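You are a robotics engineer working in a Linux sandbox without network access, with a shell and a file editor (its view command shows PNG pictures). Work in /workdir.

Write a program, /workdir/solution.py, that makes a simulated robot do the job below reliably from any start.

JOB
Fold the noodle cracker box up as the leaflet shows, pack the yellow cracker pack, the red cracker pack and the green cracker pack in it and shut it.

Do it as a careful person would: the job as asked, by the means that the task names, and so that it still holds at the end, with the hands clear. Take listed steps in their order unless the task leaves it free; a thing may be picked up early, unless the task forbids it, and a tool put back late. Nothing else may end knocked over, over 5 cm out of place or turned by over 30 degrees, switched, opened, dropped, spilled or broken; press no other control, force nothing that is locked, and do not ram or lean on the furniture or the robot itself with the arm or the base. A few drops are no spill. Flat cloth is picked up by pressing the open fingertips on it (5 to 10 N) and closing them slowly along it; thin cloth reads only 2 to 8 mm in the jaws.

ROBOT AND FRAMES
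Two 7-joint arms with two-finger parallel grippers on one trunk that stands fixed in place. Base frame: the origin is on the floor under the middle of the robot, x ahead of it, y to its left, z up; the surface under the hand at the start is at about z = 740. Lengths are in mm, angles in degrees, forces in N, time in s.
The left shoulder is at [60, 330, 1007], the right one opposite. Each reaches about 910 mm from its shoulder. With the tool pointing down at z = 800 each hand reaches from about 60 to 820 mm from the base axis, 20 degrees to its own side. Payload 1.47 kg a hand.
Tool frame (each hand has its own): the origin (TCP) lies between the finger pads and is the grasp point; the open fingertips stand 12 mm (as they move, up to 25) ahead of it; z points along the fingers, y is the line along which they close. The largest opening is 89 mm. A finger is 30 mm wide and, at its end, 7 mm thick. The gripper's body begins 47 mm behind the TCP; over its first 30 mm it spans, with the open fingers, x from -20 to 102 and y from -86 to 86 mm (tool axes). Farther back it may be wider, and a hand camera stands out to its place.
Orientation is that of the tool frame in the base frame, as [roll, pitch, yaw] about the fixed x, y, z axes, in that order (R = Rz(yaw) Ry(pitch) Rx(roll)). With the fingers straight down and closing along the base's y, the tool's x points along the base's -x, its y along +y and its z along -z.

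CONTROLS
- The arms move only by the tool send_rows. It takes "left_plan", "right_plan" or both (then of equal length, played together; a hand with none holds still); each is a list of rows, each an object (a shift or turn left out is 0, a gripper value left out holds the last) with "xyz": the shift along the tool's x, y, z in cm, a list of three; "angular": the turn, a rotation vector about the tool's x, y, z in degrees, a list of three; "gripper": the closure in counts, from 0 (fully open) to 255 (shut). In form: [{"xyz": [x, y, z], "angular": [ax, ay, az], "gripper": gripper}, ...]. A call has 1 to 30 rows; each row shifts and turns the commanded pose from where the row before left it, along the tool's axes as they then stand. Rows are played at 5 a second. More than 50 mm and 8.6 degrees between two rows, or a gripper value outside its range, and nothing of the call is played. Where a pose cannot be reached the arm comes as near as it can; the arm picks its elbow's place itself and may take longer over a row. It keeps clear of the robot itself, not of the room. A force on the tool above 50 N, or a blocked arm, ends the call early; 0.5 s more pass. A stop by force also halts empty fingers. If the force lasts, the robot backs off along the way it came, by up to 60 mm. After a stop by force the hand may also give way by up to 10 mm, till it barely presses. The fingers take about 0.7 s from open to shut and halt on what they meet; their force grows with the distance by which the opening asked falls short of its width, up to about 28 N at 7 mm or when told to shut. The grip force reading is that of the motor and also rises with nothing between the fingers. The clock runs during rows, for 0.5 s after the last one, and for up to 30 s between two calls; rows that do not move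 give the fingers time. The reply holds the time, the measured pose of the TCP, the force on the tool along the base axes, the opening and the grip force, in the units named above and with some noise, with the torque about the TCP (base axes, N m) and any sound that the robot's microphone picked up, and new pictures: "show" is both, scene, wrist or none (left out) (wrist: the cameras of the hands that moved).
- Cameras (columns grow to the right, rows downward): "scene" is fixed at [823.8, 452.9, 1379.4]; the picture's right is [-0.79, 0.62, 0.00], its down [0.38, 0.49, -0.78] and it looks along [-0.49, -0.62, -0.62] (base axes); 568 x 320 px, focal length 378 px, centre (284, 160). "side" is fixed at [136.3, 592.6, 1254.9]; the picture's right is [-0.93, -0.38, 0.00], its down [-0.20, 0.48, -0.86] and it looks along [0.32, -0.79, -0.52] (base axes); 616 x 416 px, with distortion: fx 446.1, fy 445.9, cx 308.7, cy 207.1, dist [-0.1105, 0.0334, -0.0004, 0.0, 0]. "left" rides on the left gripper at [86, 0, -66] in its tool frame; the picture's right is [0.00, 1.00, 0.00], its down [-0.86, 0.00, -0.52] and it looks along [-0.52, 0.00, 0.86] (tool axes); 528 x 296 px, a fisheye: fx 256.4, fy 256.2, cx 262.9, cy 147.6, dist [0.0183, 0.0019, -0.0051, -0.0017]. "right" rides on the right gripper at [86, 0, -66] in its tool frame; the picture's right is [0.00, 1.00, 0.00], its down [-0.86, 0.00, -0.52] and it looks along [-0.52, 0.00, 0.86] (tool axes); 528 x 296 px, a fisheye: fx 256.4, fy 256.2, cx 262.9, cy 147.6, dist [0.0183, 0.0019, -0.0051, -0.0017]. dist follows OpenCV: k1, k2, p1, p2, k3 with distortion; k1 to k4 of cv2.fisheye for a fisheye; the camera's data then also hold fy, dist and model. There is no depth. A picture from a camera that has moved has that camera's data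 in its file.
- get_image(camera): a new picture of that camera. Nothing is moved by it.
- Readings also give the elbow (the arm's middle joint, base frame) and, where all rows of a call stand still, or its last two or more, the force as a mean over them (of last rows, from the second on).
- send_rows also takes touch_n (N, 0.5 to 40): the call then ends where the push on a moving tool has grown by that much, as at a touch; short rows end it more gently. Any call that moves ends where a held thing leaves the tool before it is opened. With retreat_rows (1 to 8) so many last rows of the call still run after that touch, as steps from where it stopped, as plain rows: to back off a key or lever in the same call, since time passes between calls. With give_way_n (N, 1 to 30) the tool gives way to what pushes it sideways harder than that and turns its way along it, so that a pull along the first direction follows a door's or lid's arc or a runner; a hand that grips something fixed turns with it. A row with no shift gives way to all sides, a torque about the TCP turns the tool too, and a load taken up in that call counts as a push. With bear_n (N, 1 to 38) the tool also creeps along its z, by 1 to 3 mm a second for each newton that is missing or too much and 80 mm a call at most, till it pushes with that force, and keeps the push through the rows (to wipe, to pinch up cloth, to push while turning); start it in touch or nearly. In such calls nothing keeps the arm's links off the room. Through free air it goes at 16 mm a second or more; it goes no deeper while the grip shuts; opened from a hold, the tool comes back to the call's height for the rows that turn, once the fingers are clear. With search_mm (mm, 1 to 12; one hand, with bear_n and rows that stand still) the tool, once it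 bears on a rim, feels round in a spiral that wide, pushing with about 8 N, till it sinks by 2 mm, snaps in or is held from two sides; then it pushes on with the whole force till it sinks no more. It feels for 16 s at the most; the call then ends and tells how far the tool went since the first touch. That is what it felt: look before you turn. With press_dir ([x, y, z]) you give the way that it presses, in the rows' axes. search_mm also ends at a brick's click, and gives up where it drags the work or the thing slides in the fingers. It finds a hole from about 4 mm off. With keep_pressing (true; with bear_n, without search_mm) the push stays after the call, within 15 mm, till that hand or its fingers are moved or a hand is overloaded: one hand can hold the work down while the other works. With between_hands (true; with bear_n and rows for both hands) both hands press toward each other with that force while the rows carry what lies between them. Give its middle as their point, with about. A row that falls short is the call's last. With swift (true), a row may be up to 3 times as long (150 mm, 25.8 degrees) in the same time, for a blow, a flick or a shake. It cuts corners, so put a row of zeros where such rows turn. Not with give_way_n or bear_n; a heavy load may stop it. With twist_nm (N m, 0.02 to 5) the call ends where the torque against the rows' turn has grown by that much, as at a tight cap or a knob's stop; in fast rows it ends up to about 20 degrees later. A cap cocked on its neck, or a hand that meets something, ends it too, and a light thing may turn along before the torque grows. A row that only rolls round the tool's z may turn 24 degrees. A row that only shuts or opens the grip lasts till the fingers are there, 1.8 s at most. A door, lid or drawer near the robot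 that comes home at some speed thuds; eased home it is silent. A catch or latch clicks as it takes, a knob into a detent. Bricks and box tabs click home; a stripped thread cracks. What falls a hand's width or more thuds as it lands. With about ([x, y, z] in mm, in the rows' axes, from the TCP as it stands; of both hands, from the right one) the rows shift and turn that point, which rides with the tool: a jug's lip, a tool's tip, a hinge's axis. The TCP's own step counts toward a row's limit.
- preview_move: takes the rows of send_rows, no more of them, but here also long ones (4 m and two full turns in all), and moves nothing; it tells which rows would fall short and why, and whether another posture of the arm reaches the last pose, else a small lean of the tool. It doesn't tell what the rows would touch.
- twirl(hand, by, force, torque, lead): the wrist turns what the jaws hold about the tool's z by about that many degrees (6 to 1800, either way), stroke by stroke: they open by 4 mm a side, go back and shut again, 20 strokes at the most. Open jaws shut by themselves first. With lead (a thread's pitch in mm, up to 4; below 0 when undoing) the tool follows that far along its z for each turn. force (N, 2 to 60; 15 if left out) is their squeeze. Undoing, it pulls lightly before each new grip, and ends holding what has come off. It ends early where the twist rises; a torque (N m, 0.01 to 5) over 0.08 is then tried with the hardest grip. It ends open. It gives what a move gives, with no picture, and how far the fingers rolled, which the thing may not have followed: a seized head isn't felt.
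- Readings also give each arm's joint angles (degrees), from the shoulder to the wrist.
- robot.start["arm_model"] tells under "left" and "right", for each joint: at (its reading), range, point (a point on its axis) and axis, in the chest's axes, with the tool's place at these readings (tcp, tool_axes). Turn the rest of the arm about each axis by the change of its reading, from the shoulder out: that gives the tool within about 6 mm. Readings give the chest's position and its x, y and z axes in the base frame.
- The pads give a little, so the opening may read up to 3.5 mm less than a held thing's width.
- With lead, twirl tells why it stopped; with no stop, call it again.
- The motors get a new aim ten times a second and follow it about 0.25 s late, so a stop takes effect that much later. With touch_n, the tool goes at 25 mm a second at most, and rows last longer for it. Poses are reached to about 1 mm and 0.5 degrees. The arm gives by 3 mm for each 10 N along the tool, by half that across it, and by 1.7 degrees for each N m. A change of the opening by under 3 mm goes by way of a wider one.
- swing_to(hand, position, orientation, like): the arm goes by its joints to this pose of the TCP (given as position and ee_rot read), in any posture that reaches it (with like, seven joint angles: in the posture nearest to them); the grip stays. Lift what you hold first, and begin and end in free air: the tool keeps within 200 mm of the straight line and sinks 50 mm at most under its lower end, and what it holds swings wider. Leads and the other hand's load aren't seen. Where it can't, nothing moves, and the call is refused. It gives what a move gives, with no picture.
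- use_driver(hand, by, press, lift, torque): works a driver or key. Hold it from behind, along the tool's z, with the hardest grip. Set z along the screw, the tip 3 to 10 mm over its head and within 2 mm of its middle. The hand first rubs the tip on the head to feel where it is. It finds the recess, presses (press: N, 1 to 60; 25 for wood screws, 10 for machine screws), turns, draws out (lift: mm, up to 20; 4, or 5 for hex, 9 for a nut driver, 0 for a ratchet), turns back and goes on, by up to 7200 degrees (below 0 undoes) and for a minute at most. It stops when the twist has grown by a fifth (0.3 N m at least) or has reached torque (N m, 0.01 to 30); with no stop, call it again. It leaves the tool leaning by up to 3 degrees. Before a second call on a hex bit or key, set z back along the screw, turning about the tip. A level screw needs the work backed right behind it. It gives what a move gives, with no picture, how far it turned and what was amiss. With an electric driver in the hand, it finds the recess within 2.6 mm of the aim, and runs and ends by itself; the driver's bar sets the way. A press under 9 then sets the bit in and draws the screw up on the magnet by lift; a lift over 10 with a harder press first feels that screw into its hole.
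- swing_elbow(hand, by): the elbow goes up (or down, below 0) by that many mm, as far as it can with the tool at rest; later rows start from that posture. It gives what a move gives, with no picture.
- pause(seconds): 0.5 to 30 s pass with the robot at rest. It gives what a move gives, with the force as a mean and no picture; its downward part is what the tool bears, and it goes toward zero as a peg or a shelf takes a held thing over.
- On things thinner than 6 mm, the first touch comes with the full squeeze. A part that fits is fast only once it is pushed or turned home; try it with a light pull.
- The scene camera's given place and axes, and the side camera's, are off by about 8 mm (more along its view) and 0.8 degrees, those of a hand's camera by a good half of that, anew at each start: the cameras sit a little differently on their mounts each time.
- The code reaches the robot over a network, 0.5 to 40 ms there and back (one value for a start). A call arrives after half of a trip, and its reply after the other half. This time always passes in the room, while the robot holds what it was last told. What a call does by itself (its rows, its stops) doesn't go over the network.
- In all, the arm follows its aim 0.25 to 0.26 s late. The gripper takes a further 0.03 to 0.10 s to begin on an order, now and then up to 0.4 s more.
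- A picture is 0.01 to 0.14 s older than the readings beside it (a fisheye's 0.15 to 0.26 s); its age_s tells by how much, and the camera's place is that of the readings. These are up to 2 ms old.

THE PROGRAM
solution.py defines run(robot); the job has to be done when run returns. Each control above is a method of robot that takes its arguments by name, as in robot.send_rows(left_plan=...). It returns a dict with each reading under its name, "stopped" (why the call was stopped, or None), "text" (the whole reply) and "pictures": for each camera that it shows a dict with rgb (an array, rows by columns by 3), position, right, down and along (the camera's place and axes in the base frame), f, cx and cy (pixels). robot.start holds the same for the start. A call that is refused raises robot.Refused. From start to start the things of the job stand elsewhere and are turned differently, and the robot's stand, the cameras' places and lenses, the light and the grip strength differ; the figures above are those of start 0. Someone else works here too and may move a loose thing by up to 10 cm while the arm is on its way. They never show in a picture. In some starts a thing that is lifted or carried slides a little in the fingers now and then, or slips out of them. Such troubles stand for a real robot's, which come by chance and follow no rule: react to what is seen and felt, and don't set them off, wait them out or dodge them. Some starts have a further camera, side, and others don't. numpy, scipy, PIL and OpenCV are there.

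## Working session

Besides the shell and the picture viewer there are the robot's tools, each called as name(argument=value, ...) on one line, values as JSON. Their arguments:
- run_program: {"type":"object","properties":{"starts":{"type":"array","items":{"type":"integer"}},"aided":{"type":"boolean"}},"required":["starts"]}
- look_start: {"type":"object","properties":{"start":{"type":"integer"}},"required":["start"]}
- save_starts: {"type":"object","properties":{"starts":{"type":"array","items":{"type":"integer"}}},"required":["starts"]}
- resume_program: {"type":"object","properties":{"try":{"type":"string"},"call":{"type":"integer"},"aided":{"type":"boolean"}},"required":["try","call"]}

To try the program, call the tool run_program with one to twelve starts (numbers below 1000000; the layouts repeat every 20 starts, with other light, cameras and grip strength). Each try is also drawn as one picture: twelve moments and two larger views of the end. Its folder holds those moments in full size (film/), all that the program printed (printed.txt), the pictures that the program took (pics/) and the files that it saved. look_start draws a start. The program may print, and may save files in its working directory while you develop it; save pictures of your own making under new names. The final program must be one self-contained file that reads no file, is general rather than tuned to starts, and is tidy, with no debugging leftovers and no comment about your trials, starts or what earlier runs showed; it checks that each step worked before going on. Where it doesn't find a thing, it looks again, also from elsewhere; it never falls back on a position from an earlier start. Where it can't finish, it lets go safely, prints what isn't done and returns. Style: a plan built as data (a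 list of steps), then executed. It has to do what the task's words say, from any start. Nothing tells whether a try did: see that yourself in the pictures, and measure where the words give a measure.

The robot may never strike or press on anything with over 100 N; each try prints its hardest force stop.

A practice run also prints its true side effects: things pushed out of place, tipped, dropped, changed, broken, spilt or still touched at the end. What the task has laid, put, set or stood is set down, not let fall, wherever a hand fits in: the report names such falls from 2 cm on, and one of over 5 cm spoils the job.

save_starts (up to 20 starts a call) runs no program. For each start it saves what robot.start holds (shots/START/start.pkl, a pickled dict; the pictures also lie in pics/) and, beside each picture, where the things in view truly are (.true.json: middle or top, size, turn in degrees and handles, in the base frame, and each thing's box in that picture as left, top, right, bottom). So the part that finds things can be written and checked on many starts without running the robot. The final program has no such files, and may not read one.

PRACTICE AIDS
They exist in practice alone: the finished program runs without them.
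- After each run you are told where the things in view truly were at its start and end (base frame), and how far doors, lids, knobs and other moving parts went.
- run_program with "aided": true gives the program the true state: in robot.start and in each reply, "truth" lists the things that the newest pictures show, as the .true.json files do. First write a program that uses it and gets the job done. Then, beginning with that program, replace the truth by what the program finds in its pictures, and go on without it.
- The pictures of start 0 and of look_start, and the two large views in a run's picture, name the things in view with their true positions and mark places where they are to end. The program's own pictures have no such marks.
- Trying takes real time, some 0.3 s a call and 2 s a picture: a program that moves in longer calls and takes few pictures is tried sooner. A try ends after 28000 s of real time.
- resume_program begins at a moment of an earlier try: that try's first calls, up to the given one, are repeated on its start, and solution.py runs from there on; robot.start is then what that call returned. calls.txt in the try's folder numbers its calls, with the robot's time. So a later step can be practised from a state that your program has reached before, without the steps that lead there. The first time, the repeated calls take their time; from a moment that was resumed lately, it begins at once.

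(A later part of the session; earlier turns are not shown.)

```bash
cd /workdir; cat src/a_geom.py src/b_model.py src/d_arms.py
```

```text
"""Fold a FEFCO 0426 box from its flat blank, pack three cracker packs and shut it.

Lengths are in mm, angles in degrees, forces in N.  Most places are given in
the box frame: origin under the middle of the floor panel, on the table; Y
toward the front wall, X toward the far side wall, Z up.
"""
import re
from collections import namedtuple

import cv2
import numpy as np
from scipy.spatial.transform import Rotation


class Trouble(Exception):
    """A step did not work."""


# --------------------------------------------------------------- geometry

def vec(*values):
    return np.array(values, float)


X, Y, Z = np.eye(3)


def unit(v):
    return v / np.maximum(np.linalg.norm(v, axis=-1, keepdims=True), 1e-9)


def sin(a):
    return np.sin(np.radians(a))


def cos(a):
    return np.cos(np.radians(a))


def wrap(a, period=360):
    return (a + period / 2) % period - period / 2


def bearing(v):
    return np.degrees(np.arctan2(v[1], v[0]))


def turn(rotvec):
    return Rotation.from_rotvec(rotvec, degrees=True).as_matrix()


def rotvec(matrix):
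    return Rotation.from_matrix(matrix).as_rotvec(degrees=True)


def ori(camera, lean=(0, 0)):
    """Fingers down, the hand's camera toward this azimuth, its body leaning this way."""
    return turn([-lean[1], lean[0], 0]) @ turn(Z * camera) @ np.diag([1., -1, -1])


def azimuth_and_lean(axes):
    """The inverse of ori."""
    up = -axes[:, 2]
    lean = unit(up[:2]) * np.degrees(np.arccos(min(up[2], 1)))
    return bearing(turn([-lean[1], lean[0], 0]).T @ axes[:, 0]), lean


class Frame:
    """A place on the table with a heading."""

    def __init__(self, x, y, z, heading):
        self.origin, self.heading, self.axes = vec(x, y, z), heading, turn(Z * heading)

    def to_base(self, points):
        return self.origin + np.asarray(points, float) @ self.axes.T

    def from_base(self, points):
        return (np.asarray(points, float) - self.origin) @ self.axes

    def moved(self, dx, dy, dz, turned):
        return Frame(*(self.origin + (dx, dy, dz)), self.heading + turned)

    def gap(self, other):
        """How far a point of the box may lie from its place in the other frame."""
        turned = np.radians(abs(wrap(self.heading - other.heading)))
        return np.linalg.norm((self.origin - other.origin)[:2]) + 130 * turned


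# --------------------------------------------------------------- the box

CARD = 3.0                      # thickness of the board
SIDE_X, FRONT_Y = 101.5, 86.5   # the floor's creases
WALL = 48.3                     # height of the sides, the front and the back wall
TOP_Y, INNER_Y = 134.8, 141.9   # the creases of the wall top
INNER = 46.3                    # height of the inner wall, without its tabs
EAR_Y = 83.3                    # the creases of the ears
LID_X, LID_Y, FLAP_Y = 97.0, -134.8, -297.7
WING, FLAP = 40.4, 40.7
PACK = vec(125, 52, 20)
PACK_COLOURS = ('yellow', 'red', 'green')

Panel = namedtuple('Panel', 'parent crease out outline')


def strip(half_width, y0, y1):
    return [(-half_width, y0), (half_width, y0), (half_width, y1), (-half_width, y1)]


def make_panels():
    """Each panel of the flat blank: a point on its crease, the way out from it, its outline."""
    panels = {
        'floor': Panel(None, None, None, strip(SIDE_X, -FRONT_Y, FRONT_Y)),
        'front wall': Panel('floor', Y * FRONT_Y, Y, strip(SIDE_X, FRONT_Y, TOP_Y)),
        'wall top': Panel('front wall', Y * TOP_Y, Y, strip(98.8, TOP_Y, INNER_Y)),
        'inner wall': Panel('wall top', Y * INNER_Y, Y,
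                            [(-98.8, INNER_Y), (98.8, INNER_Y),
                             (96.2, INNER_Y + INNER), (-96.2, INNER_Y + INNER)]),
        'back wall': Panel('floor', -Y * FRONT_Y, -Y, strip(SIDE_X, LID_Y, -FRONT_Y)),
        'lid': Panel('back wall', Y * LID_Y, -Y, strip(LID_X, FLAP_Y, LID_Y)),
        'flap': Panel('lid', Y * FLAP_Y, -Y,
                      [(-93, FLAP_Y), (93, FLAP_Y), (82, FLAP_Y - FLAP), (-82, FLAP_Y - FLAP)]),
    }
    rim = SIDE_X + WALL
    wing = [(0, 6), (10.5, 9.5), (21, 18), (32.5, 33.5), (WING, 49.5), (WING, 142), (0, 157.3)]
    shapes = [
        ('side', 'floor', (SIDE_X, 0), (1, 0),
         [(SIDE_X, -EAR_Y), (rim, -EAR_Y), (rim, EAR_Y), (SIDE_X, EAR_Y)]),
        ('front ear', '{} side', (0, EAR_Y), (0, 1),
         [(105, EAR_Y), (rim, EAR_Y), (147, 126.5), (136.5, 143.2), (105, 143.2)]),
        ('back ear', '{} side', (0, -EAR_Y), (0, -1),
         [(105, -EAR_Y), (rim, -EAR_Y), (146.7, -122), (137.5, -139.3), (105, -139.3)]),
        ('wing', 'lid', (LID_X, 0), (1, 0), [(LID_X + d, LID_Y - s) for d, s in wing]),
    ]
    for which, sign in (('near', -1), ('far', 1)):
        for name, parent, crease, out, outline in shapes:
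            panels[f'{which} {name}'] = Panel(
                parent.format(which), vec(sign * crease[0], crease[1], 0),
                vec(sign * out[0], out[1], 0), [(sign * x, y) for x, y in outline])
    return panels


PANELS = make_panels()


def place_panels(folds):
    """Where each panel's middle plane lies in the box frame, as axes and offset."""
    placed = {}
    for name, panel in PANELS.items():
        if panel.parent is None:
            placed[name] = np.eye(3), Z * CARD / 2
        else:
            axes, offset = placed[panel.parent]
            fold = turn(np.cross(panel.out, Z) * folds[name])
            placed[name] = axes @ fold, offset + axes @ (panel.crease - fold @ panel.crease)
    return placed


def borders(name):
    """The straight borders of a panel: start, end and outward normal."""
    corners = np.array([(x, y, 0.) for x, y in PANELS[name].outline])
    starts, ends = corners, np.roll(corners, -1, axis=0)
    normals = unit(np.cross(ends - starts, Z))
    normals *= np.sign(np.sum(normals * (starts - corners.mean(0)), axis=1))[:, None]
    return starts, ends, normals


BORDERS = {name: borders(name) for name in PANELS}


def sample_borders(spacing=6):
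    """Points along all borders: panel number, place, outward normal, whether it is a cut edge."""
    rows = []
    for number, name in enumerate(PANELS):
        creases = [p for n, p in PANELS.items() if p.parent and name in (n, p.parent)]
        for start, end, normal in zip(*BORDERS[name]):
            cut = not any(abs(normal @ p.out) > 0.999 and abs((start - p.crease) @ p.out) < 0.1
                          for p in creases)
            count = max(1, int(np.linalg.norm(end - start) / spacing))
            rows += [(number, start + (end - start) * (i + 0.5) / count, normal, cut)
                     for i in range(count)]
    return [np.array(column) for column in zip(*rows)]


EDGE_PANEL, EDGE_POINT, EDGE_NORMAL, EDGE_CUT = sample_borders()


def board_depth(placed, eye, points):
    """How far along each ray from the eye through a point the board is first met (1: at it)."""
    nearest = np.full(len(points), np.inf)
    for name, (axes, offset) in placed.items():
        start, rays = (eye - offset) @ axes, (points - eye) @ axes
        depth = -start[2] / np.where(abs(rays[:, 2]) < 1e-9, 1e-9, rays[:, 2])
        corners, _, normals = BORDERS[name]
        outside = (start + rays * depth[:, None]) @ normals.T - np.sum(corners * normals, axis=1)
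        hit = (outside.max(axis=1) <= 0) & (depth > 0)
        nearest = np.where(hit, np.minimum(nearest, depth), nearest)
    return nearest


# --------------------------------------------------------------- the arms

HANDS = ('left', 'right')
OTHER = {'left': 'right', 'right': 'left'}
SHOULDER = {'left': vec(60, 330, 0), 'right': vec(60, -330, 0)}
TABLE = 740

Pose = namedtuple('Pose', 'tip axes width')     # tip: midway between the fingertips


def down(x, y, z, camera, width=0, lean=(0, 0)):
    return Pose(vec(x, y, z), ori(camera, lean), width)


def shifted(pose, shift):
    return pose._replace(tip=pose.tip + shift)


def at_height(pose, height):
    return pose._replace(tip=vec(*pose.tip[:2], height))


def pad_pose(point, axes, width, facing):
    """The pose in which the finger whose pad faces this way ends at the point."""
    across = axes[:, 1] * np.sign(axes[:, 1] @ facing)
    return Pose(point + across * width / 2, axes, width)


def finger_length(width):
    """How far the fingertips stand ahead of the TCP."""
    return np.sqrt(55 ** 2 - (width / 2 - 8.5) ** 2) - 29.8


def tcp(pose):
    return pose.tip - pose.axes[:, 2] * finger_length(pose.width)


def outward(hand, pose):
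    """The bearing of the wrist from the shoulder; the camera cannot turn through its opposite."""
    return bearing(pose.tip - pose.axes[:, 2] * 270 - SHOULDER[hand])


def coordinates(hand, pose):
    """A pose as numbers between which the hand can go straight."""
    camera, lean = azimuth_and_lean(pose.axes)
    middle = outward(hand, pose)
    return np.r_[pose.tip, middle + wrap(camera - middle), pose.width, lean]


def rows_through(poses):
    rows = []
    for before, after in zip(poses, poses[1:]):
        row = {'xyz': (before.axes.T @ (tcp(after) - tcp(before)) / 10).tolist(),
               'angular': rotvec(before.axes.T @ after.axes).tolist()}
        if abs(after.width - before.width) > 1e-6:
            row['gripper'] = int(np.clip(round((88.7 - after.width) / 0.348), 0, 255))
        rows.append(row)
    return rows


class Arms:
    """Moves the hands.  It takes and gives poses and forces in its frame, which is the box's."""

    def __init__(self, robot):
        self.robot, self.reply, self.heard = robot, robot.start, ''
        self.frame = Frame(0, 0, TABLE, 0)
        self.aim = {hand: self.measured(hand, self.width(hand)) for hand in HANDS}

    def call(self, control, **arguments):
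        try:
            self.reply = getattr(self.robot, control)(**arguments)
        except self.robot.Refused as refusal:
            raise Trouble(f'the robot refused a move: {refusal}') from None
        self.heard += self.reply.get('heard') or ''

    def to_base(self, pose):
        return Pose(self.frame.to_base(pose.tip), self.frame.axes @ pose.axes, pose.width)

    def from_base(self, pose):
        return Pose(self.frame.from_base(pose.tip), self.frame.axes.T @ pose.axes, pose.width)

    def width(self, hand):
        return self.reply[f'{hand}_grip_width']

    def measured(self, hand, width):
        axes = Rotation.from_euler('xyz', self.reply[f'{hand}_ee_rot'], degrees=True).as_matrix()
        return Pose(self.reply[f'{hand}_position'] + axes[:, 2] * finger_length(width), axes, width)

    def actual(self, hand):
        return self.from_base(self.measured(hand, self.width(hand)))

    def aimed(self, hand):
        return self.from_base(self.aim[hand])

    def force(self, hand):
        return self.reply.get(f'{hand}_mean force', self.reply[f'{hand}_wrist_force']) @ self.frame.axes

    def pressing(self, hand):
        return f'{hand}_still pressing with' in self.reply

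    def resync(self, *hands):
        """Take the measured pose as the one from which the next rows start."""
        for hand in hands:
            self.aim[hand] = self.measured(hand, self.aim[hand].width)

    def subdivide(self, goals, step, sweep):
        last, poses = self.aim, []
        for goal in goals:
            ends = {hand: (coordinates(hand, last[hand]), coordinates(hand, goal[hand])) for hand in goal}
            rows = max(max(np.linalg.norm(b[:3] - a[:3]) / step,
                           (abs(b[3] - a[3]) + np.linalg.norm(b[5:] - a[5:])) / sweep)
                       for a, b in ends.values())
            count = max(1, int(np.ceil(rows - 1e-3)))
            for part in np.arange(1, count + 1) / count:
                between = {hand: a + (b - a) * part for hand, (a, b) in ends.items()}
                poses.append({hand: down(*c[:5], c[5:]) for hand, c in between.items()})
            last = goal
        return poses

    def move(self, ways, step=40, sweep=8, settle=0, touch=None, carrying=False):
        """Take each hand through its poses, all in step; False if a touch ended the move."""
        goals = [dict(zip(ways, map(self.to_base, poses))) for poses in zip(*ways.values())]
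        goals += goals[-1:] * settle
        for _ in range(20):
            goals = self.subdivide(goals, step, sweep)
            plans = {f'{hand}_plan': rows_through([self.aim[hand]] + [g[hand] for g in goals[:30]])
                     for hand in ways}
            self.call('send_rows', **plans, **({'touch_n': touch} if touch else {}))
            stop = self.reply['stopped'] or ''
            row = re.search(r'row (\d+)', stop)
            played = min(int(row.group(1)) if row else 30, len(goals))
            self.aim.update(goals[played - 1])
            short = any('out of reach' in key for key in self.reply)
            if stop or short:
                self.resync(*ways)
            if 'as was asked' in stop:
                return False
            if short or stop and (carrying or 'held thing' not in stop):
                self.aim.update({hand: self.measured(hand, self.width(hand)) for hand in ways})
                raise Trouble(stop or 'a pose is out of reach')
            goals = goals[played - bool(stop):]
            if not goals:
                return True
        raise Trouble('a move does not come to its end')

    def go(self, hand, *poses, **options):
        return self.move({hand: poses}, **options)

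    def reach(self, hand, *poses, **options):
        """Go through free air, and correct what the last pose is off by."""
        self.go(hand, *poses, settle=1, **options)
        self.resync(hand)
        self.go(hand, poses[-1])

    def rise(self, hand, height):
        pose = self.aimed(hand)
        if pose.tip[2] < height - 5:
            self.go(hand, at_height(pose, height))
            self.resync(hand)

    def travel(self, hand, goal, height, settle=0):
        """Rise to this height, cross over, and come down at the goal."""
        self.rise(hand, height)
        over = [at_height(goal, height)] if goal.tip[2] < height else []
        self.go(hand, *over, goal, settle=settle)
        self.resync(hand)

    def grip(self, hand, width, settle=2):
        self.go(hand, self.aimed(hand)._replace(width=width), settle=settle)

    def swing(self, hand, pose, joints):
        self.grip(hand, pose.width, settle=0)
        pose = self.to_base(pose)
        angles = Rotation.from_matrix(pose.axes).as_euler('xyz', degrees=True)
        self.call('swing_to', hand=hand, position=tcp(pose).tolist(), orientation=angles.tolist(),
                  like=joints)
        self.resync(hand)

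    def keep_pressing(self, hand, force):
        """Press straight down and stay so; the arm is drawn in by what the load bends it out."""
        pose = self.aim[hand]
        inward = -unit((pose.tip - SHOULDER[hand]) * (1, 1, 0))
        draw = {'xyz': (pose.axes.T @ inward * force * 0.0028).tolist()}
        self.call('send_rows', **{f'{hand}_plan': [{}] * 2 + [draw] * 5 + [{}] * 3},
                  bear_n=force, keep_pressing=True, press_dir=(-pose.axes[2]).tolist())
        self.resync(hand)

    def pause(self, seconds):
        if seconds:
            self.call('pause', seconds=seconds)

    def view(self, hand, mount):
        """A picture from this hand's camera, with balls that cover what the hands hide."""
        picture = self.robot.get_image(camera=hand)['pictures'][hand]
        blobs = []
        for which in HANDS:
            pose = self.measured(which, self.width(which))
            balls = [((0, sign * (pose.width / 2 + y), -z), radius) for sign in (1, -1)
                     for y, z, radius in ((4, 8, 18), (8, 28, 22), (12, 55, 28))]
            balls.append(((0, 0, -98), 45))
            if which != hand:
                balls += [((86, 0, -103), 42), ((0, 0, -163), 65), ((0, 0, -243), 75), ((0, 0, -323), 90)]
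            blobs += [(pose.tip + pose.axes @ centre, radius) for centre, radius in balls]
        return View(hand, picture, blobs, mount)
```

```bash
cd /workdir; cat src/e_hinge.py src/g_plan.py dev/wrap.py
```

```text
# --------------------------------------------------------------- lifting a flat panel

Hold = namedtuple('Hold', 'hand x y camera lean')
Lift = namedtuple('Lift', 'hold camera along length push overfold width seconds least')

FLOOR_HOLD = Hold('right', 15, -58, -90, (0, -12))

# Board springs back to about half of its fold, so each panel is folded well past its place.
# The wings alone are left springy: their push on the sides is what keeps the lid shut.
LIFTS = {
    'near side': Lift(Hold('left', 55, 68, 70, (10, 8)), -90, 33, WALL, (12, 12), 168, 30, 4, 80),
    'far side': Lift(Hold('right', -50, -5, -90, (-10, -8)), 90, 33, WALL, (12, 12), 168, 30, 4, 80),
    'inner wall': Lift(FLOOR_HOLD, 0, 0, INNER, (11, 18), 150, 70, 1.5, 55),
    'far wing': Lift(Hold('left', -30, -175, 80, (0, 12)), -90, -205, WING, (15, 15), 106, 40, 0, 42),
    'near wing': Lift(Hold('left', 30, -175, 80, (0, 12)), -90, -205, WING, (15, 15), 106, 40, 0, 42),
    'flap': Lift(Hold('left', 0, -185, 80, (0, 12)), 0, 0, FLAP, (15, 15), 172, 40, 4, 90),
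}


class Hinge:
    """A crease that lies on the table, and the finger pad that folds the panel beyond it."""

    def __init__(self, arms, name):
        self.arms, self.lift, self.out = arms, LIFTS[name], PANELS[name].out
        self.hand, self.length = OTHER[self.lift.hold.hand], self.lift.length
        self.point = PANELS[name].crease + abs(np.cross(Z, self.out)) * self.lift.along

    def pose(self, reach, height, width=70):
        axes = ori(self.lift.camera, 3 * self.out[:2])
        return pad_pose(self.point + self.out * reach + Z * height, axes, width, -self.out)

    def pad(self):
        """The reach and the height at which the end of the pad truly is."""
        pose = self.arms.actual(self.hand)
        end = pad_pose(pose.tip, pose.axes, pose.width, self.out).tip - self.point
        return end @ self.out, end[2]

    def push(self):
        return self.arms.force(self.hand) @ self.out

    def catch_edge(self, edge, height, force):
        """Push the pad against the panel's cut edge; gives the reach and the height aimed at."""
        arms, hand = self.arms, self.hand
        arms.reach(hand, self.pose(edge + 7, height + 25), self.pose(edge + 7, height + 2.7), step=25)
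        arms.reach(hand, self.pose(edge + 5, height), step=3)
        sag = -0.25 * cos(outward(hand, arms.aim[hand]) - arms.frame.heading - bearing(self.out))
        reach, level = edge - 4, 2 * height - self.pad()[1] + 3 * sag
        for _ in range(5):
            arms.go(hand, self.pose(reach, level), step=3)
            if self.push() > force - 2:
                break
            more = min(4, (force - self.push()) / 1.8)
            reach, level = reach - more, level + sag * more + np.clip(height - self.pad()[1], 0, 0.8)
        return reach, level

    def pry(self):
        """Break the crease: the pad lifts the edge by friction, as far as it holds."""
        length = self.length
        reach, level = self.catch_edge(length, 0.3, self.lift.push[0] + 1)
        bite = length - reach
        for angles in ((3, 6), (10, 14, 18), (22, 26, 30), (35, 39, 44)):
            way = [self.pose((length - bite) * cos(t),
                             level + length * sin(t) - max(bite - 4, 0) * 0.7 * sin(max(t - 14, 0)))
                   for t in angles]
            self.arms.go(self.hand, *way, step=5)
            if self.push() < 2.5:
                break
            force = self.arms.force(self.hand) @ (self.out * cos(angles[-1]) + Z * sin(angles[-1]))
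            bite += np.clip((np.interp(angles[-1], (0, 24), self.lift.push) - force) / 1.6, -2, 3)
        self.arms.go(self.hand, self.pose(length - 6, 36), self.pose(length + 10, 36))

    def stand_up(self, angle):
        """Push the panel upright from this angle, with the end of the pad well under its edge."""
        length, slack = self.length, 0
        edge, level = length * cos(angle), max(1.5, length * sin(angle) - 12)
        if angle < 35:
            reach, level = self.catch_edge(edge + 2, level, 7)
            slack = (reach - self.pad()[0]) / cos(angle)
            self.point = self.point + self.out * np.clip(self.pad()[0] - edge, -3, 3)
        else:
            self.arms.reach(self.hand, self.pose(edge + 16, 75), self.pose(edge + 16, level), step=25)
        way = [self.pose((length + slack) * cos(t) + 1.5 * sin(t),
                         min(level + length * (sin(t) - sin(angle)), length - 11))
               for t in (17, 25, 33, 42, 52, 63, 75, 88) if t > min(angle + 4, 80)]
        self.arms.go(self.hand, *way, step=6)
        if angle < 35 and self.push() < 2:
            raise Trouble('the panel slipped off the finger')

    def fold_over(self):
        """Press the upright panel over, keep it there, and let it come back."""
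        arms, hand, lift = self.arms, self.hand, self.lift

        def on_face(t, deeper=0):
            radius = self.length - 9
            return self.pose(radius * cos(t) + 1.5 * sin(t),
                             1.5 + radius * sin(t) - 1.5 * cos(t) - deeper, lift.width)

        way = [on_face(t) for t in (110, 125, 140, 155) if t < lift.overfold - 5]
        arms.go(hand, *way, on_face(lift.overfold), step=6)
        deeper = 0
        for _ in range(2 if lift.seconds else 0):
            lag = self.pad()[1] - 1.5 - (self.length - 9) * sin(lift.overfold) + 1.5 * cos(lift.overfold)
            if lag < 1 or arms.force(hand)[2] > 30:
                break
            deeper += min(lag, 5)
            arms.go(hand, on_face(lift.overfold, deeper), step=2)
        arms.pause(lift.seconds)
        height = self.length - 7
        arms.go(hand, *way[-2::-2], self.pose(0, height, 50), self.pose(30, height, 60),
                self.pose(35, 75, 60), step=15)

# --------------------------------------------------------------- the plan

PLAN = [
    ('find the blank and the packs', Job.survey),
    ('slide the blank to where both hands reach it', Job.place_blank),
    ('calibrate the hand cameras', Job.calibrate),
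    ('fold up the near side', Job.fold_panel, 'near side'),
    ('fold up the far side', Job.fold_panel, 'far side'),
    ('turn in the far front ear', Job.fold_ear, 'far front ear'),
    ('turn in the near front ear', Job.fold_ear, 'near front ear'),
    ('crease the inner wall', Job.fold_panel, 'inner wall'),
    ('raise the front wall', Job.raise_front_wall),
    ('fold the inner wall over the ears and lock its tabs', Job.lock_front_wall),
    ('move the box to where both hands reach the lid', Job.make_room_for_lid),
    ('turn in the near back ear', Job.fold_ear, 'near back ear'),
    ('turn in the far back ear', Job.fold_ear, 'far back ear'),
    ('crease the far wing', Job.fold_panel, 'far wing'),
    ('crease the near wing', Job.fold_panel, 'near wing'),
    ('crease the flap', Job.fold_panel, 'flap'),
    ('raise the back wall and the lid', Job.raise_back_wall),
    ('pack the yellow pack', Job.put_pack, 'yellow', -40),
    ('pack the red pack', Job.put_pack, 'red', 40),
    ('make room between them', Job.spread_packs, 'yellow', 'red'),
    ('pack the green pack', Job.put_pack, 'green', 0),
    ('move the box to where both hands reach the wings', Job.bring_box_forward),
    ('shut the lid with its wings and flap inside', Job.shut_lid),
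]
ATTEMPTS = 4


def attempt(job, goal, action, *arguments):
    """Do one step; after a trouble, let go, find the box again and start the step anew."""
    for tries in range(ATTEMPTS):
        try:
            if tries and job.station:
                job.clear_hands()
                job.find_box('left', down(30, 80, 190, 0, 60))
            if job.station and job.arms.frame.gap(job.station) > 30:
                job.move_box()
            action(job, *arguments)
            return True
        except Trouble as trouble:
            print(f'Could not {goal}: {trouble}.')
    return False


def run(robot):
    job, steps = Job(robot), list(PLAN)
    while steps and attempt(job, *steps[0]):
        steps.pop(0)
    try:
        job.let_go()
    except Trouble as trouble:
        print(f'Could not raise the hands: {trouble}.')
    print('Not done: ' + '; '.join(step[0] for step in steps) if steps else 'The box is packed and shut.')

# ======================= development wrapper =======================
import pickle, sys, traceback, time
np.set_printoptions(suppress=True, precision=1, linewidth=250)
_LOG = open('log.txt', 'a')
def say(*a): _LOG.write(' '.join(map(str, a)) + '\n'); _LOG.flush()
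_TN = {'right side':'near side','left side':'far side','right front ear':'near front ear','left front ear':'far front ear','front wall':'front wall','wall top':'wall top','inner wall':'inner wall','right back ear':'near back ear','left back ear':'far back ear','back wall':'back wall','lid':'lid','right lid wing':'near wing','left lid wing':'far wing','lid flap':'flap'}
_SH = dict(zip(_TN.values(), 'NS FS NFE FFE FW WT IW NBE FBE BW LID NW FWG FL'.split()))
class _D: n = 0; clock = 0; folds = {}; fresh = set(); frame = None; packs = {}; tilt = 0; views = []; job = None; states = {}; hist = []
def _take(rep):
    _D.clock = rep.get('clock', _D.clock); _D.fresh = set()
    for t in rep.get('truth') or []:
        n = t['name'].replace('noodle cracker box ', '')
        if n in _TN and 'now' in t: _D.folds[_TN[n]] = t['now']; _D.fresh.add(_TN[n])
        if t['name'] == 'noodle cracker box': _D.frame = Frame(*t['centre'][:2], 740, t['yaw'] % 360 - 180); _D.tilt = t['tilt']
        if t['name'].endswith('cracker pack'): _D.packs[t['name'].split()[0]] = (Frame(*t['centre'][:2], t['centre'][2] - 10, t['yaw']), t['tilt'])
def _where():
    f = [s for s in traceback.extract_stack() if s.name not in ('move','go','reach','call','rise','grip','travel','pause','_where','send','<lambda>','both','view','_view','_find_box')]
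    return f"{f[-1].name[:11]}:{f[-1].lineno}"
def _truth(a):
    if not _D.frame: return ''
    return f" box{a.frame.from_base(_D.frame.origin)[:2]}{wrap(_D.frame.heading - a.frame.heading):.0f}" + (f"/{_D.tilt}" if _D.tilt else '') + ' ' + ' '.join(f"{_SH[k]}{'=' if k in _D.fresh else '?'}{_D.folds[k]:.0f}" for k in _SH if abs(_D.folds.get(k, 0)) > 0.6 and not (_D.job.locked and k in LOCKED_FRONT and k != 'wall top'))
_call = Arms.call
def call(self, control, **kw):
    _call(self, control, **kw); _D.n += 1; r = self.reply; _take(r)
    hs = [h for h in HANDS if h + '_plan' in kw or kw.get('hand') == h] or HANDS
    line = f"{_D.n:3d} {_D.clock:4.0f} {_where():16s}" + ''.join(f" {h[0].upper()}{self.actual(h).tip} F{self.force(h)} w{self.width(h):.0f}" for h in hs) + _truth(self)
    for h in hs:
        q = np.array(r[h + '_joint angles']); m = np.minimum(q - [-175,-116,-175,-3,-175,-95,-175], [175,118,175,181,175,178,175] - q)
        if m.min() < 4: line += f' {h[0]}j{m.argmin() + 1}={q[m.argmin()]}'
    for k in r:
        if 'out of reach' in k: line += ' REACH ' + k[:5] + str(r[k])[:90]
    if r.get('stopped'): line += ' STOP' + r['stopped'][10:70]
    if r.get('heard'): line += ' HEARD ' + r['heard']
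    say(line)
Arms.call = call
_view0 = Arms.view
class _R:
    def __init__(s, r): s.r = r; s.start = r.start; s.Refused = r.Refused
    def __getattr__(s, k): return getattr(s.r, k)
    def get_image(s, **kw):
        rep = s.r.get_image(**kw); _D.n += 1; _take(rep); return rep
def _view(self, hand, mount):
    v = _view0(self, hand, mount); j = _D.job
    p = dict(v.picture); p['rgb'] = cv2.imencode('.png', np.asarray(p['rgb']))[1]
    T = lambda f: f and (*f.origin, f.heading)
    _D.views.append(dict(n=_D.n, where=_where(), hand=hand, picture=p, blobs=v.blobs, mount=mount, frame=T(self.frame), folds=dict(j.folds), loose=sorted(j.loose), tframe=T(_D.frame), tfolds=dict(_D.folds), fresh=set(_D.fresh), tpacks={c: (T(f), t) for c, (f, t) in _D.packs.items()}, packs={c: T(f) for c, f in j.packs.items()}))
    return v
Arms.view = _view
_measure = measure_box
def measure_box(view, frame, folds, loose, unsure):
    t0 = time.time(); fit = _measure(view, frame, folds, loose, unsure); _D.views[-1]['unsure'] = unsure
    try: return _judge(view, frame, fit, loose, unsure, t0)
    except Exception: say('!! wrapper', traceback.format_exc()); return fit
def _judge(view, frame, fit, loose, unsure, t0):
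    line = f"  V{len(_D.views) - 1} {view.hand[0]} share {fit.share:.2f} n{fit.count} {time.time() - t0:.1f}s doubt{fit.doubt[:3]}"
    bad = False
    if _D.frame:
        e = _D.frame.from_base(fit.frame.origin)[:2]; a = wrap(fit.frame.heading - _D.frame.heading); line += f" err{e}{a:.1f}"
        bad = np.abs(e).max() > (4 if view.calibrated else 14) or abs(a) > 2.5 or fit.share <= 0.5
    for name, d in zip(loose, fit.doubt[3:]):
        if d < 4 or name in unsure:
            t = _D.folds.get(name) if name in _D.fresh else None
            off = t is not None and abs(t - fit.folds[name]) > 7; bad |= off
            line += f" {_SH[name]}{'*' * (name in unsure)}{fit.folds[name]:.0f}" + (f"({t:.0f})" if t is not None else '') + '!' * bool(off)
    say(line + ' BAD' * bool(bad))
    if bad and CRUTCH:
        return Fit(Frame(*_D.frame.origin[:2], frame.origin[2], _D.frame.heading), {**fit.folds, **{k: _D.folds[k] for k in _D.fresh}}, np.zeros(len(fit.doubt)), 1, 100)
    return fit
_fit_pack = fit_pack; _depth = [0]
_find_pack = find_pack
def _pack_line(tag, colour, f, extra=''):
    t = _D.packs.get(colour)
    say(f"  V{len(_D.views) - 1} {tag} {colour} " + ('none' if not f else f"at{_D.job.arms.frame.from_base(f.origin)}" + (f" err{t[0].from_base(f.origin)}{wrap(f.heading - t[0].heading, 180):.1f} tilt{t[1]}" if t else '')) + extra)
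def find_pack(view, colour, middle, reach):
    _depth[0] += 1; f = _find_pack(view, colour, middle, reach); _depth[0] -= 1
    if not f or reach > 200: _pack_line('find', colour, f)
    return f
def fit_pack(view, colour, frame):
    f, s = _fit_pack(view, colour, frame)
    if not _depth[0]: _pack_line('fit', colour, f, f' share {s:.2f}')
    return f, s
def _state(j):
    T = lambda f: f and (*f.origin, f.heading)
    return dict(mounts=j.mounts, folds=dict(j.folds), loose=set(j.loose), station=T(j.station), holding=j.holding and tuple(j.holding) if isinstance(j.holding, tuple) else j.holding, locked=j.locked, headroom=j.headroom, packs={c: T(f) for c, f in j.packs.items()}, frame=T(j.arms.frame), aim={h: tuple(p) for h, p in j.arms.aim.items()}, pos=j.arms.reply['left_position'], q=j.arms.reply['right_joint angles'], n=_D.n, tfolds=dict(_D.folds))
def _restore(j, s):
    F = lambda t: t and Frame(*t)
    j.mounts, j.folds, j.loose, j.station, j.locked, j.headroom = s['mounts'], s['folds'], s['loose'], F(s['station']), s['locked'], s['headroom']
    j.holding = Hold(*s['holding']) if isinstance(s['holding'], tuple) else s['holding']
    j.packs = {c: F(t) for c, t in s['packs'].items()}; j.arms.frame = F(s['frame']); j.arms.aim = {h: Pose(*p) for h, p in s['aim'].items()}; _D.n = s['n']; _D.folds.update(s['tfolds'])
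def _save(): pickle.dump(dict(views=_D.views, states=_D.states), open('log.pkl', 'wb'))
_init = Job.__init__
def _job_init(self, robot):
    _init(self, _R(robot)); _D.job = self; _take(robot.start)
    if robot.start['clock'] > 1:
        import glob
        best = min(((np.abs(np.subtract(s['pos'], robot.start['left_position'])).sum() + np.abs(np.subtract(s['q'], robot.start['right_joint angles'])).sum(), k, i, s)
                    for i, f in enumerate(sorted(glob.glob(f'/workdir/runs/{RESUME}*/log.pkl'))) for k, s in pickle.load(open(f, 'rb'))['states'].items() if abs(s['clock'] - robot.start['clock']) < 8), key=lambda t: t[:3])
        _restore(self, best[3]); _take(robot.start); say('resumed at step', best[1], 'mismatch', best[0])
        PLAN[:] = [s for s in PLAN if _ALL.index(s) >= best[1]]
Job.__init__ = _job_init
_ALL = list(PLAN); PLAN[:] = PLAN[:LAST + 1]
_attempt = attempt
def attempt(job, goal, *rest):
    k = [s[0] for s in _ALL].index(goal); _D.states[k] = dict(_state(job), clock=_D.clock); _save()
    say(f"## {k} {goal} call {_D.n} t {_D.clock:.0f} frame {job.arms.frame.origin} {job.arms.frame.heading:.1f}" + _truth(job.arms))
    return _attempt(job, goal, *rest)
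_print = print
def print(*a): say('!!', *a)
_run = run
def run(robot):
    try: _run(robot)
    except Exception: say('!! CRASH', traceback.format_exc())
    try:
        j = _D.job; _D.states[LAST + 1] = dict(_state(j), clock=_D.clock); _save()
        say('## end', f'{_D.clock:.0f}', _truth(j.arms), {c: (j.arms.frame.from_base(f.origin), t) for c, (f, t) in _D.packs.items()}, 'mounts', j.mounts)
    except Exception: say('!! CRASH', traceback.format_exc())
```

```bash
cd /workdir; sed -n 1,310p src/f_job.py
```

```text
# --------------------------------------------------------------- the job

# Places of the middle of the box at which both hands reach what they have to: x, heading.
WORK_X, WORK_HEADING = 385, 5
SHUTTING_PLACE = (372, 35)
PACK_Y = -5

SURVEY = {
    'left': (down(300, 210, 310, 180), [27, -41, 0, 134, 0, 87, -153]),
    'right': (down(290, -200, 310, 180), [29, -42, 0, 135, 0, 87, -150]),
}
PACK_LOOKOUTS = [(300, 210, 310, 180), (430, 130, 290, 180), (420, 150, 290, 0), (440, 0, 290, -90)]
BLANK_LOOKOUTS = [(290, -200, 310, 180), (380, -260, 300, 180), (400, -300, 300, -90)]
CALIBRATION = {
    'right': [(0, -120, 190, 90), (50, -110, 190, 0), (10, -170, 170, -70), (-60, -150, 210, -140)],
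    'left': [(-80, 30, 210, -170), (-30, 20, 200, -90), (30, 50, 170, 0), (-30, 60, 170, 80)],
}
LOCKED_FRONT = {'near side': 91, 'far side': 91, 'near front ear': 90, 'far front ear': 90,
                'front wall': 90, 'wall top': 84, 'inner wall': 96}


def check(condition, complaint):
    if not condition:
        raise Trouble(complaint)


def side_of(name):
    return -1 if name.startswith('near') else 1


def front_pad(y, z, lean, width):
    """The left hand astride the front wall, the end of its outer pad at y and z."""
    return pad_pose(vec(0, y, z), ori(0, (0, lean)), width, -Y)


def on_lid(back_wall, lid, along, inside):
    """The point so far along the lid and so far off its inner face, at these folds."""
    slope = back_wall + lid
    return vec(0, -FRONT_Y - WALL * cos(back_wall) - along * cos(slope) + inside * sin(slope),
               CARD / 2 + WALL * sin(back_wall) + along * sin(slope) + inside * cos(slope))


class Job:
    """What is known of the box and the packs, and the steps that work on them."""

    def __init__(self, robot):
        self.arms = Arms(robot)
        self.mounts = dict.fromkeys(HANDS)
        self.folds = dict.fromkeys(PANELS, 0.0)
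        self.loose = set()      # the folds that may change by themselves
        self.station = None     # where the box ought to be
        self.holding = None     # how a hand holds the box now
        self.locked = False
        self.headroom = 100
        self.packs = {}

    # ---- looking

    def view(self, hand):
        return self.arms.view(hand, self.mounts[hand])

    def in_base(self, x, y, height, camera):
        return self.arms.from_base(down(x, y, self.arms.frame.origin[2] + height, camera))

    def find_box(self, hand, lookout, *unsure):
        """Find the box and its loose folds anew; the unsure ones may have any angle."""
        self.loose.update(unsure)
        for higher in (0, 50, 100):
            self.arms.travel(hand, shifted(lookout, Z * higher), self.headroom, settle=1)
            loose = sorted(self.loose)
            fit = measure_box(self.view(hand), self.arms.frame, self.folds, loose, unsure)
            if fit.share > 0.5 and fit.count > 40:
                self.arms.frame = fit.frame
                self.folds.update({name: fit.folds[name] for name, doubt in zip(loose, fit.doubt[3:])
                                   if doubt < 4 or name in unsure})
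                return
        raise Trouble('the box is not to be seen')

    def look(self, hand, lookout, *unsure):
        self.find_box(hand, lookout, *unsure)
        check(self.arms.frame.gap(self.station) < 45, 'the box has been moved')

    def check_fold(self, name, least):
        check(self.folds[name] >= least, f'the {name} stands at {self.folds[name]:.0f} degrees only')

    def search_packs(self, colours):
        """Look over the whole table, from one lookout after the other."""
        missing = list(colours)
        for lookout in PACK_LOOKOUTS:
            self.arms.travel('left', self.in_base(*lookout), 250, settle=1)
            view = self.view('left')
            for colour in list(missing):
                place = find_pack(view, colour, vec(450, 80, self.arms.frame.origin[2]), 330)
                if place:
                    self.packs[colour] = place
                    missing.remove(colour)
            if not missing:
                return
        raise Trouble(f'the {missing[0]} pack is not to be seen')

    def see_pack(self, view, colour, reach):
        """Find a pack anew near its last place, on the table or in the box."""
        place = find_pack(view, colour, self.packs[colour].origin, reach)
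        if place:
            x, y, z = self.arms.frame.from_base(place.origin)
            floor = CARD if abs(x) < SIDE_X and abs(y) < FRONT_Y else 0
            self.packs[colour] = fit_pack(view, colour, place.moved(0, 0, floor - z, 0))[0]
        return bool(place)

    # ---- holding

    def let_go(self):
        """Open what pinches, and raise both hands clear of the box."""
        self.holding = None
        for hand in HANDS:
            if 1.5 < self.arms.width(hand) < 26 and self.arms.aimed(hand).tip[2] < self.headroom:
                self.arms.grip(hand, 28)
            self.arms.rise(hand, self.arms.aimed(hand).tip[2] + 30 * self.arms.pressing(hand))
            self.arms.rise(hand, self.headroom)

    def clear_hands(self):
        self.let_go()
        height = max(150, self.headroom)
        self.arms.move({'left': [down(0, 130, height, 0)],
                        'right': [down(-20 if height < 200 else -150, -250, height, -90)]})
        self.arms.resync(*HANDS)

    def hold_down(self, hold, lookout, *unsure):
        """Have one hand press the board to the table while the other looks from its lookout."""
        arms, hand = self.arms, hold.hand
        if self.holding != hold or not arms.pressing(hand):
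            self.clear_hands()
            arms.travel(OTHER[hand], lookout, self.headroom)
            pose = down(hold.x, hold.y, 0, hold.camera, 0, hold.lean)
            pose = at_height(pose, CARD + 5 + abs(pose.axes[2, :2]) @ (14.5, 5))
            arms.travel(hand, at_height(pose, 65), self.headroom)
            check(arms.go(hand, pose, touch=8), 'something is in the way of the holding hand')
            arms.reach(hand, pose)
            arms.keep_pressing(hand, 24)
            self.holding = hold
        self.look(OTHER[hand], lookout, *unsure)
        check(arms.pressing(hand) and np.linalg.norm(arms.actual(hand).tip[:2] - hold[1:3]) < 16,
              'the holding hand is not in its place')

    def pinch_front(self, x=0):
        """Have the left hand hold the box by its finished front wall."""
        if self.holding == x:
            return
        self.clear_hands()
        self.find_box('left', down(x + 30, 110, 135, 0, 30))
        pose = down(x, 83, 27 if self.headroom > 200 else 18, 0, 28)
        self.arms.reach('left', at_height(pose, 62))
        check(self.arms.go('left', pose, touch=8), 'the fingers do not fit over the front wall')
        self.arms.grip('left', 0, settle=3)
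        self.arms.resync('left')
        check(6 < self.arms.width('left') < 15, 'the front wall is not in the fingers')
        self.holding = x

    def pinch_side(self):
        """Have the left hand hold the box by its near side, which stands."""
        self.clear_hands()
        pose = down(-SIDE_X, 20, 22, 90, 44)
        self.arms.travel('left', at_height(pose, 62), self.headroom)
        check(self.arms.go('left', pose, touch=8), 'the fingers do not fit over the side')
        self.arms.grip('left', 0, settle=3)
        check(self.arms.width('left') > 1.5, 'the side is not in the fingers')

    # ---- moving the box

    def move_box(self):
        """Bring the box to its station."""
        for _ in range(3):
            if self.arms.frame.gap(self.station) < 12:
                return
            if self.locked:
                self.pinch_front()
                self.carry_box()
            elif self.folds['near side'] > 60:
                self.pinch_side()
                self.carry_box()
            else:
                self.slide_blank()
        check(self.arms.frame.gap(self.station) < 25, 'the box cannot be brought to its place')

    def slide_blank(self):
        """Catch the flat blank by two notches in its outline, and slide it along the table.

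        The near notch may hang over the table's edge, so only the right hand feels for the table.
        """
        arms, heights = self.arms, dict.fromkeys(HANDS, 3.0)

        def notches(gap, lift=0):
            return {'left': [down(-113 - gap, 149.7 + gap, heights['left'] + lift, 0)],
                    'right': [down(127 + 2 * gap, -154.2 - gap, heights['right'] + lift, 126.6)]}

        self.let_go()
        arms.move(notches(10, self.headroom))
        arms.move(notches(10, 5), step=25, settle=1)
        arms.resync(*HANDS)
        for _ in range(8):
            arms.move(notches(10), step=2)
            missing, table = 4 - arms.force('right')[2], arms.actual('right').tip[2]
            above = arms.actual('left').tip[2] - table
            if missing < 1.5 and abs(above) < 0.6:
                break
            heights['right'] -= missing / 2.2
            heights['left'] -= above + missing / 2.2 * (missing > 3)
            check(max(arms.force(hand)[2] for hand in HANDS) < 9, 'a finger stands on the blank')
        check(missing < 1.5, 'the fingertips do not find the table')
        arms.move(notches(-1.5), step=4)
        start = arms.frame
        shift, turned = self.station.origin - start.origin, wrap(self.station.heading - start.heading)
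        ways = {hand: [] for hand in HANDS}
        for part in np.linspace(0, 1, 7)[1:]:
            arms.frame = start.moved(*shift[:2] * part, 0, turned * part)
            for hand, (pose,) in notches(-1.5).items():
                ways[hand].append(arms.to_base(pose))
        arms.move({hand: map(arms.from_base, way) for hand, way in ways.items()}, step=10, sweep=2.5)
        arms.move(notches(1, 4), step=4)
        arms.move(notches(1, self.headroom))
        arms.resync(*HANDS)
        arms.frame = arms.frame.moved(0, 0, table + 0.2, 0)
        arms.travel('left', down(0, 130, 150, 0), self.headroom)
        self.find_box('right', down(0, -120, 190, 90))

    def carry_box(self):
        """Take the box to its station with the left hand, which pinches a wall."""
        pose, self.arms.frame = self.arms.aimed('left'), Frame(
            *self.station.origin[:2], self.arms.frame.origin[2], self.station.heading)
        self.arms.go('left', pose, step=15, sweep=3)
        self.let_go()
        self.find_box('left', down(30, 110, 135, 0, 30))

    def free_y(self, front):
        """How far to the left the box may stand with this much room before the packs."""
        axes = Frame(WORK_X, 0, 0, WORK_HEADING)
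        rim = [(x, y, 0) for x in np.linspace(-62, 62, 9) for y in (-26, 26)]
        points = axes.from_base(np.vstack([pack.to_base(rim) for pack in self.packs.values()]))
        return min(points[abs(points[:, 0]) < 125, 1], default=1000) - front

    def set_station(self, x, y):
        self.station = Frame(x, y, self.arms.frame.origin[2], WORK_HEADING)
        self.move_box()

    # ---- the steps

    def survey(self):
        self.arms.frame = Frame(0, 0, TABLE, 0)
        for hand, (pose, joints) in SURVEY.items():
            self.arms.swing(hand, pose, joints)
        self.search_packs(PACK_COLOURS)
        for lookout in BLANK_LOOKOUTS:
            self.arms.travel('right', self.in_base(*lookout), 250, settle=1)
            view = self.view('right')
            frame = search_box(view, Frame(430, -180, TABLE, 0), self.folds, 240, range(0, 360, 6))
            fit = measure_box(view, frame, self.folds, (), ())
            if fit.share > 0.5 and fit.count > 100:
                self.arms.frame = Frame(*fit.frame.origin, wrap(fit.frame.heading))
                return
        raise Trouble('the blank is not to be seen')

    def place_blank(self):
        self.set_station(WORK_X, np.clip(self.free_y(226), -240, -130))

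    def calibrate(self):
        """The flat blank, seen from several sides, tells how each camera sits on its hand."""
        views = []
        self.arms.travel('left', down(0, 130, 150, 0), self.headroom)
        for hand, lookouts in CALIBRATION.items():
            for lookout in lookouts:
                self.arms.travel(hand, down(*lookout), self.headroom, settle=1)
                views.append(self.view(hand))
            self.clear_hands()
        mounts = {hand: np.zeros(6) for hand in HANDS}
        fit = fit_box(views, self.arms.frame, self.folds, (), mounts, (14, 9, 6, 4, 2.5, 2.5, 2))
        check(fit.share > 0.75, 'the pictures of the blank do not agree')
        self.mounts, self.arms.frame = mounts, fit.frame

    def fold_panel(self, name):
        """Lift a panel that lies on the table, and crease it."""
        lift, hinge = LIFTS[name], Hinge(self.arms, name)
        lookout = down(*(hinge.point + hinge.out * 25)[:2], 125, lift.camera, 70)
        self.hold_down(lift.hold, lookout, name)
        for tries in range(4):
            if self.folds[name] > 5:
                break
            check(tries < 3, f'the {name} does not come up')
            hinge.pry()
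            self.hold_down(lift.hold, lookout, name)
        hinge.stand_up(self.folds[name])
        hinge.fold_over()
        self.folds[name] = 0.55 * lift.overfold
        ears = [ear for ear, panel in PANELS.items() if panel.parent == name]
        self.look(hinge.hand, lookout, name, *ears)
        self.check_fold(name, lift.least)

    def fold_ear(self, name):
        """One finger backs the side wall while the other sweeps the ear round and squeezes it."""
        sign, end = side_of(name), PANELS[name].out
        hand, lookout = 'left' if end[1] > 0 else 'right', down(sign * 125, end[1] * 85, 125, 0, 60)
        if hand == 'left':
            self.hold_down(FLOOR_HOLD, lookout)
        else:
            self.pinch_front()
            self.look(hand, lookout)
        wall = np.clip(self.folds[PANELS[name].parent], 80, 94)
        up, inward = vec(sign * cos(wall), 0, sin(wall)), vec(-sign * sin(wall), 0, cos(wall))
        backing = vec(sign * SIDE_X, 0, CARD / 2) + end * (EAR_Y - 25)
```

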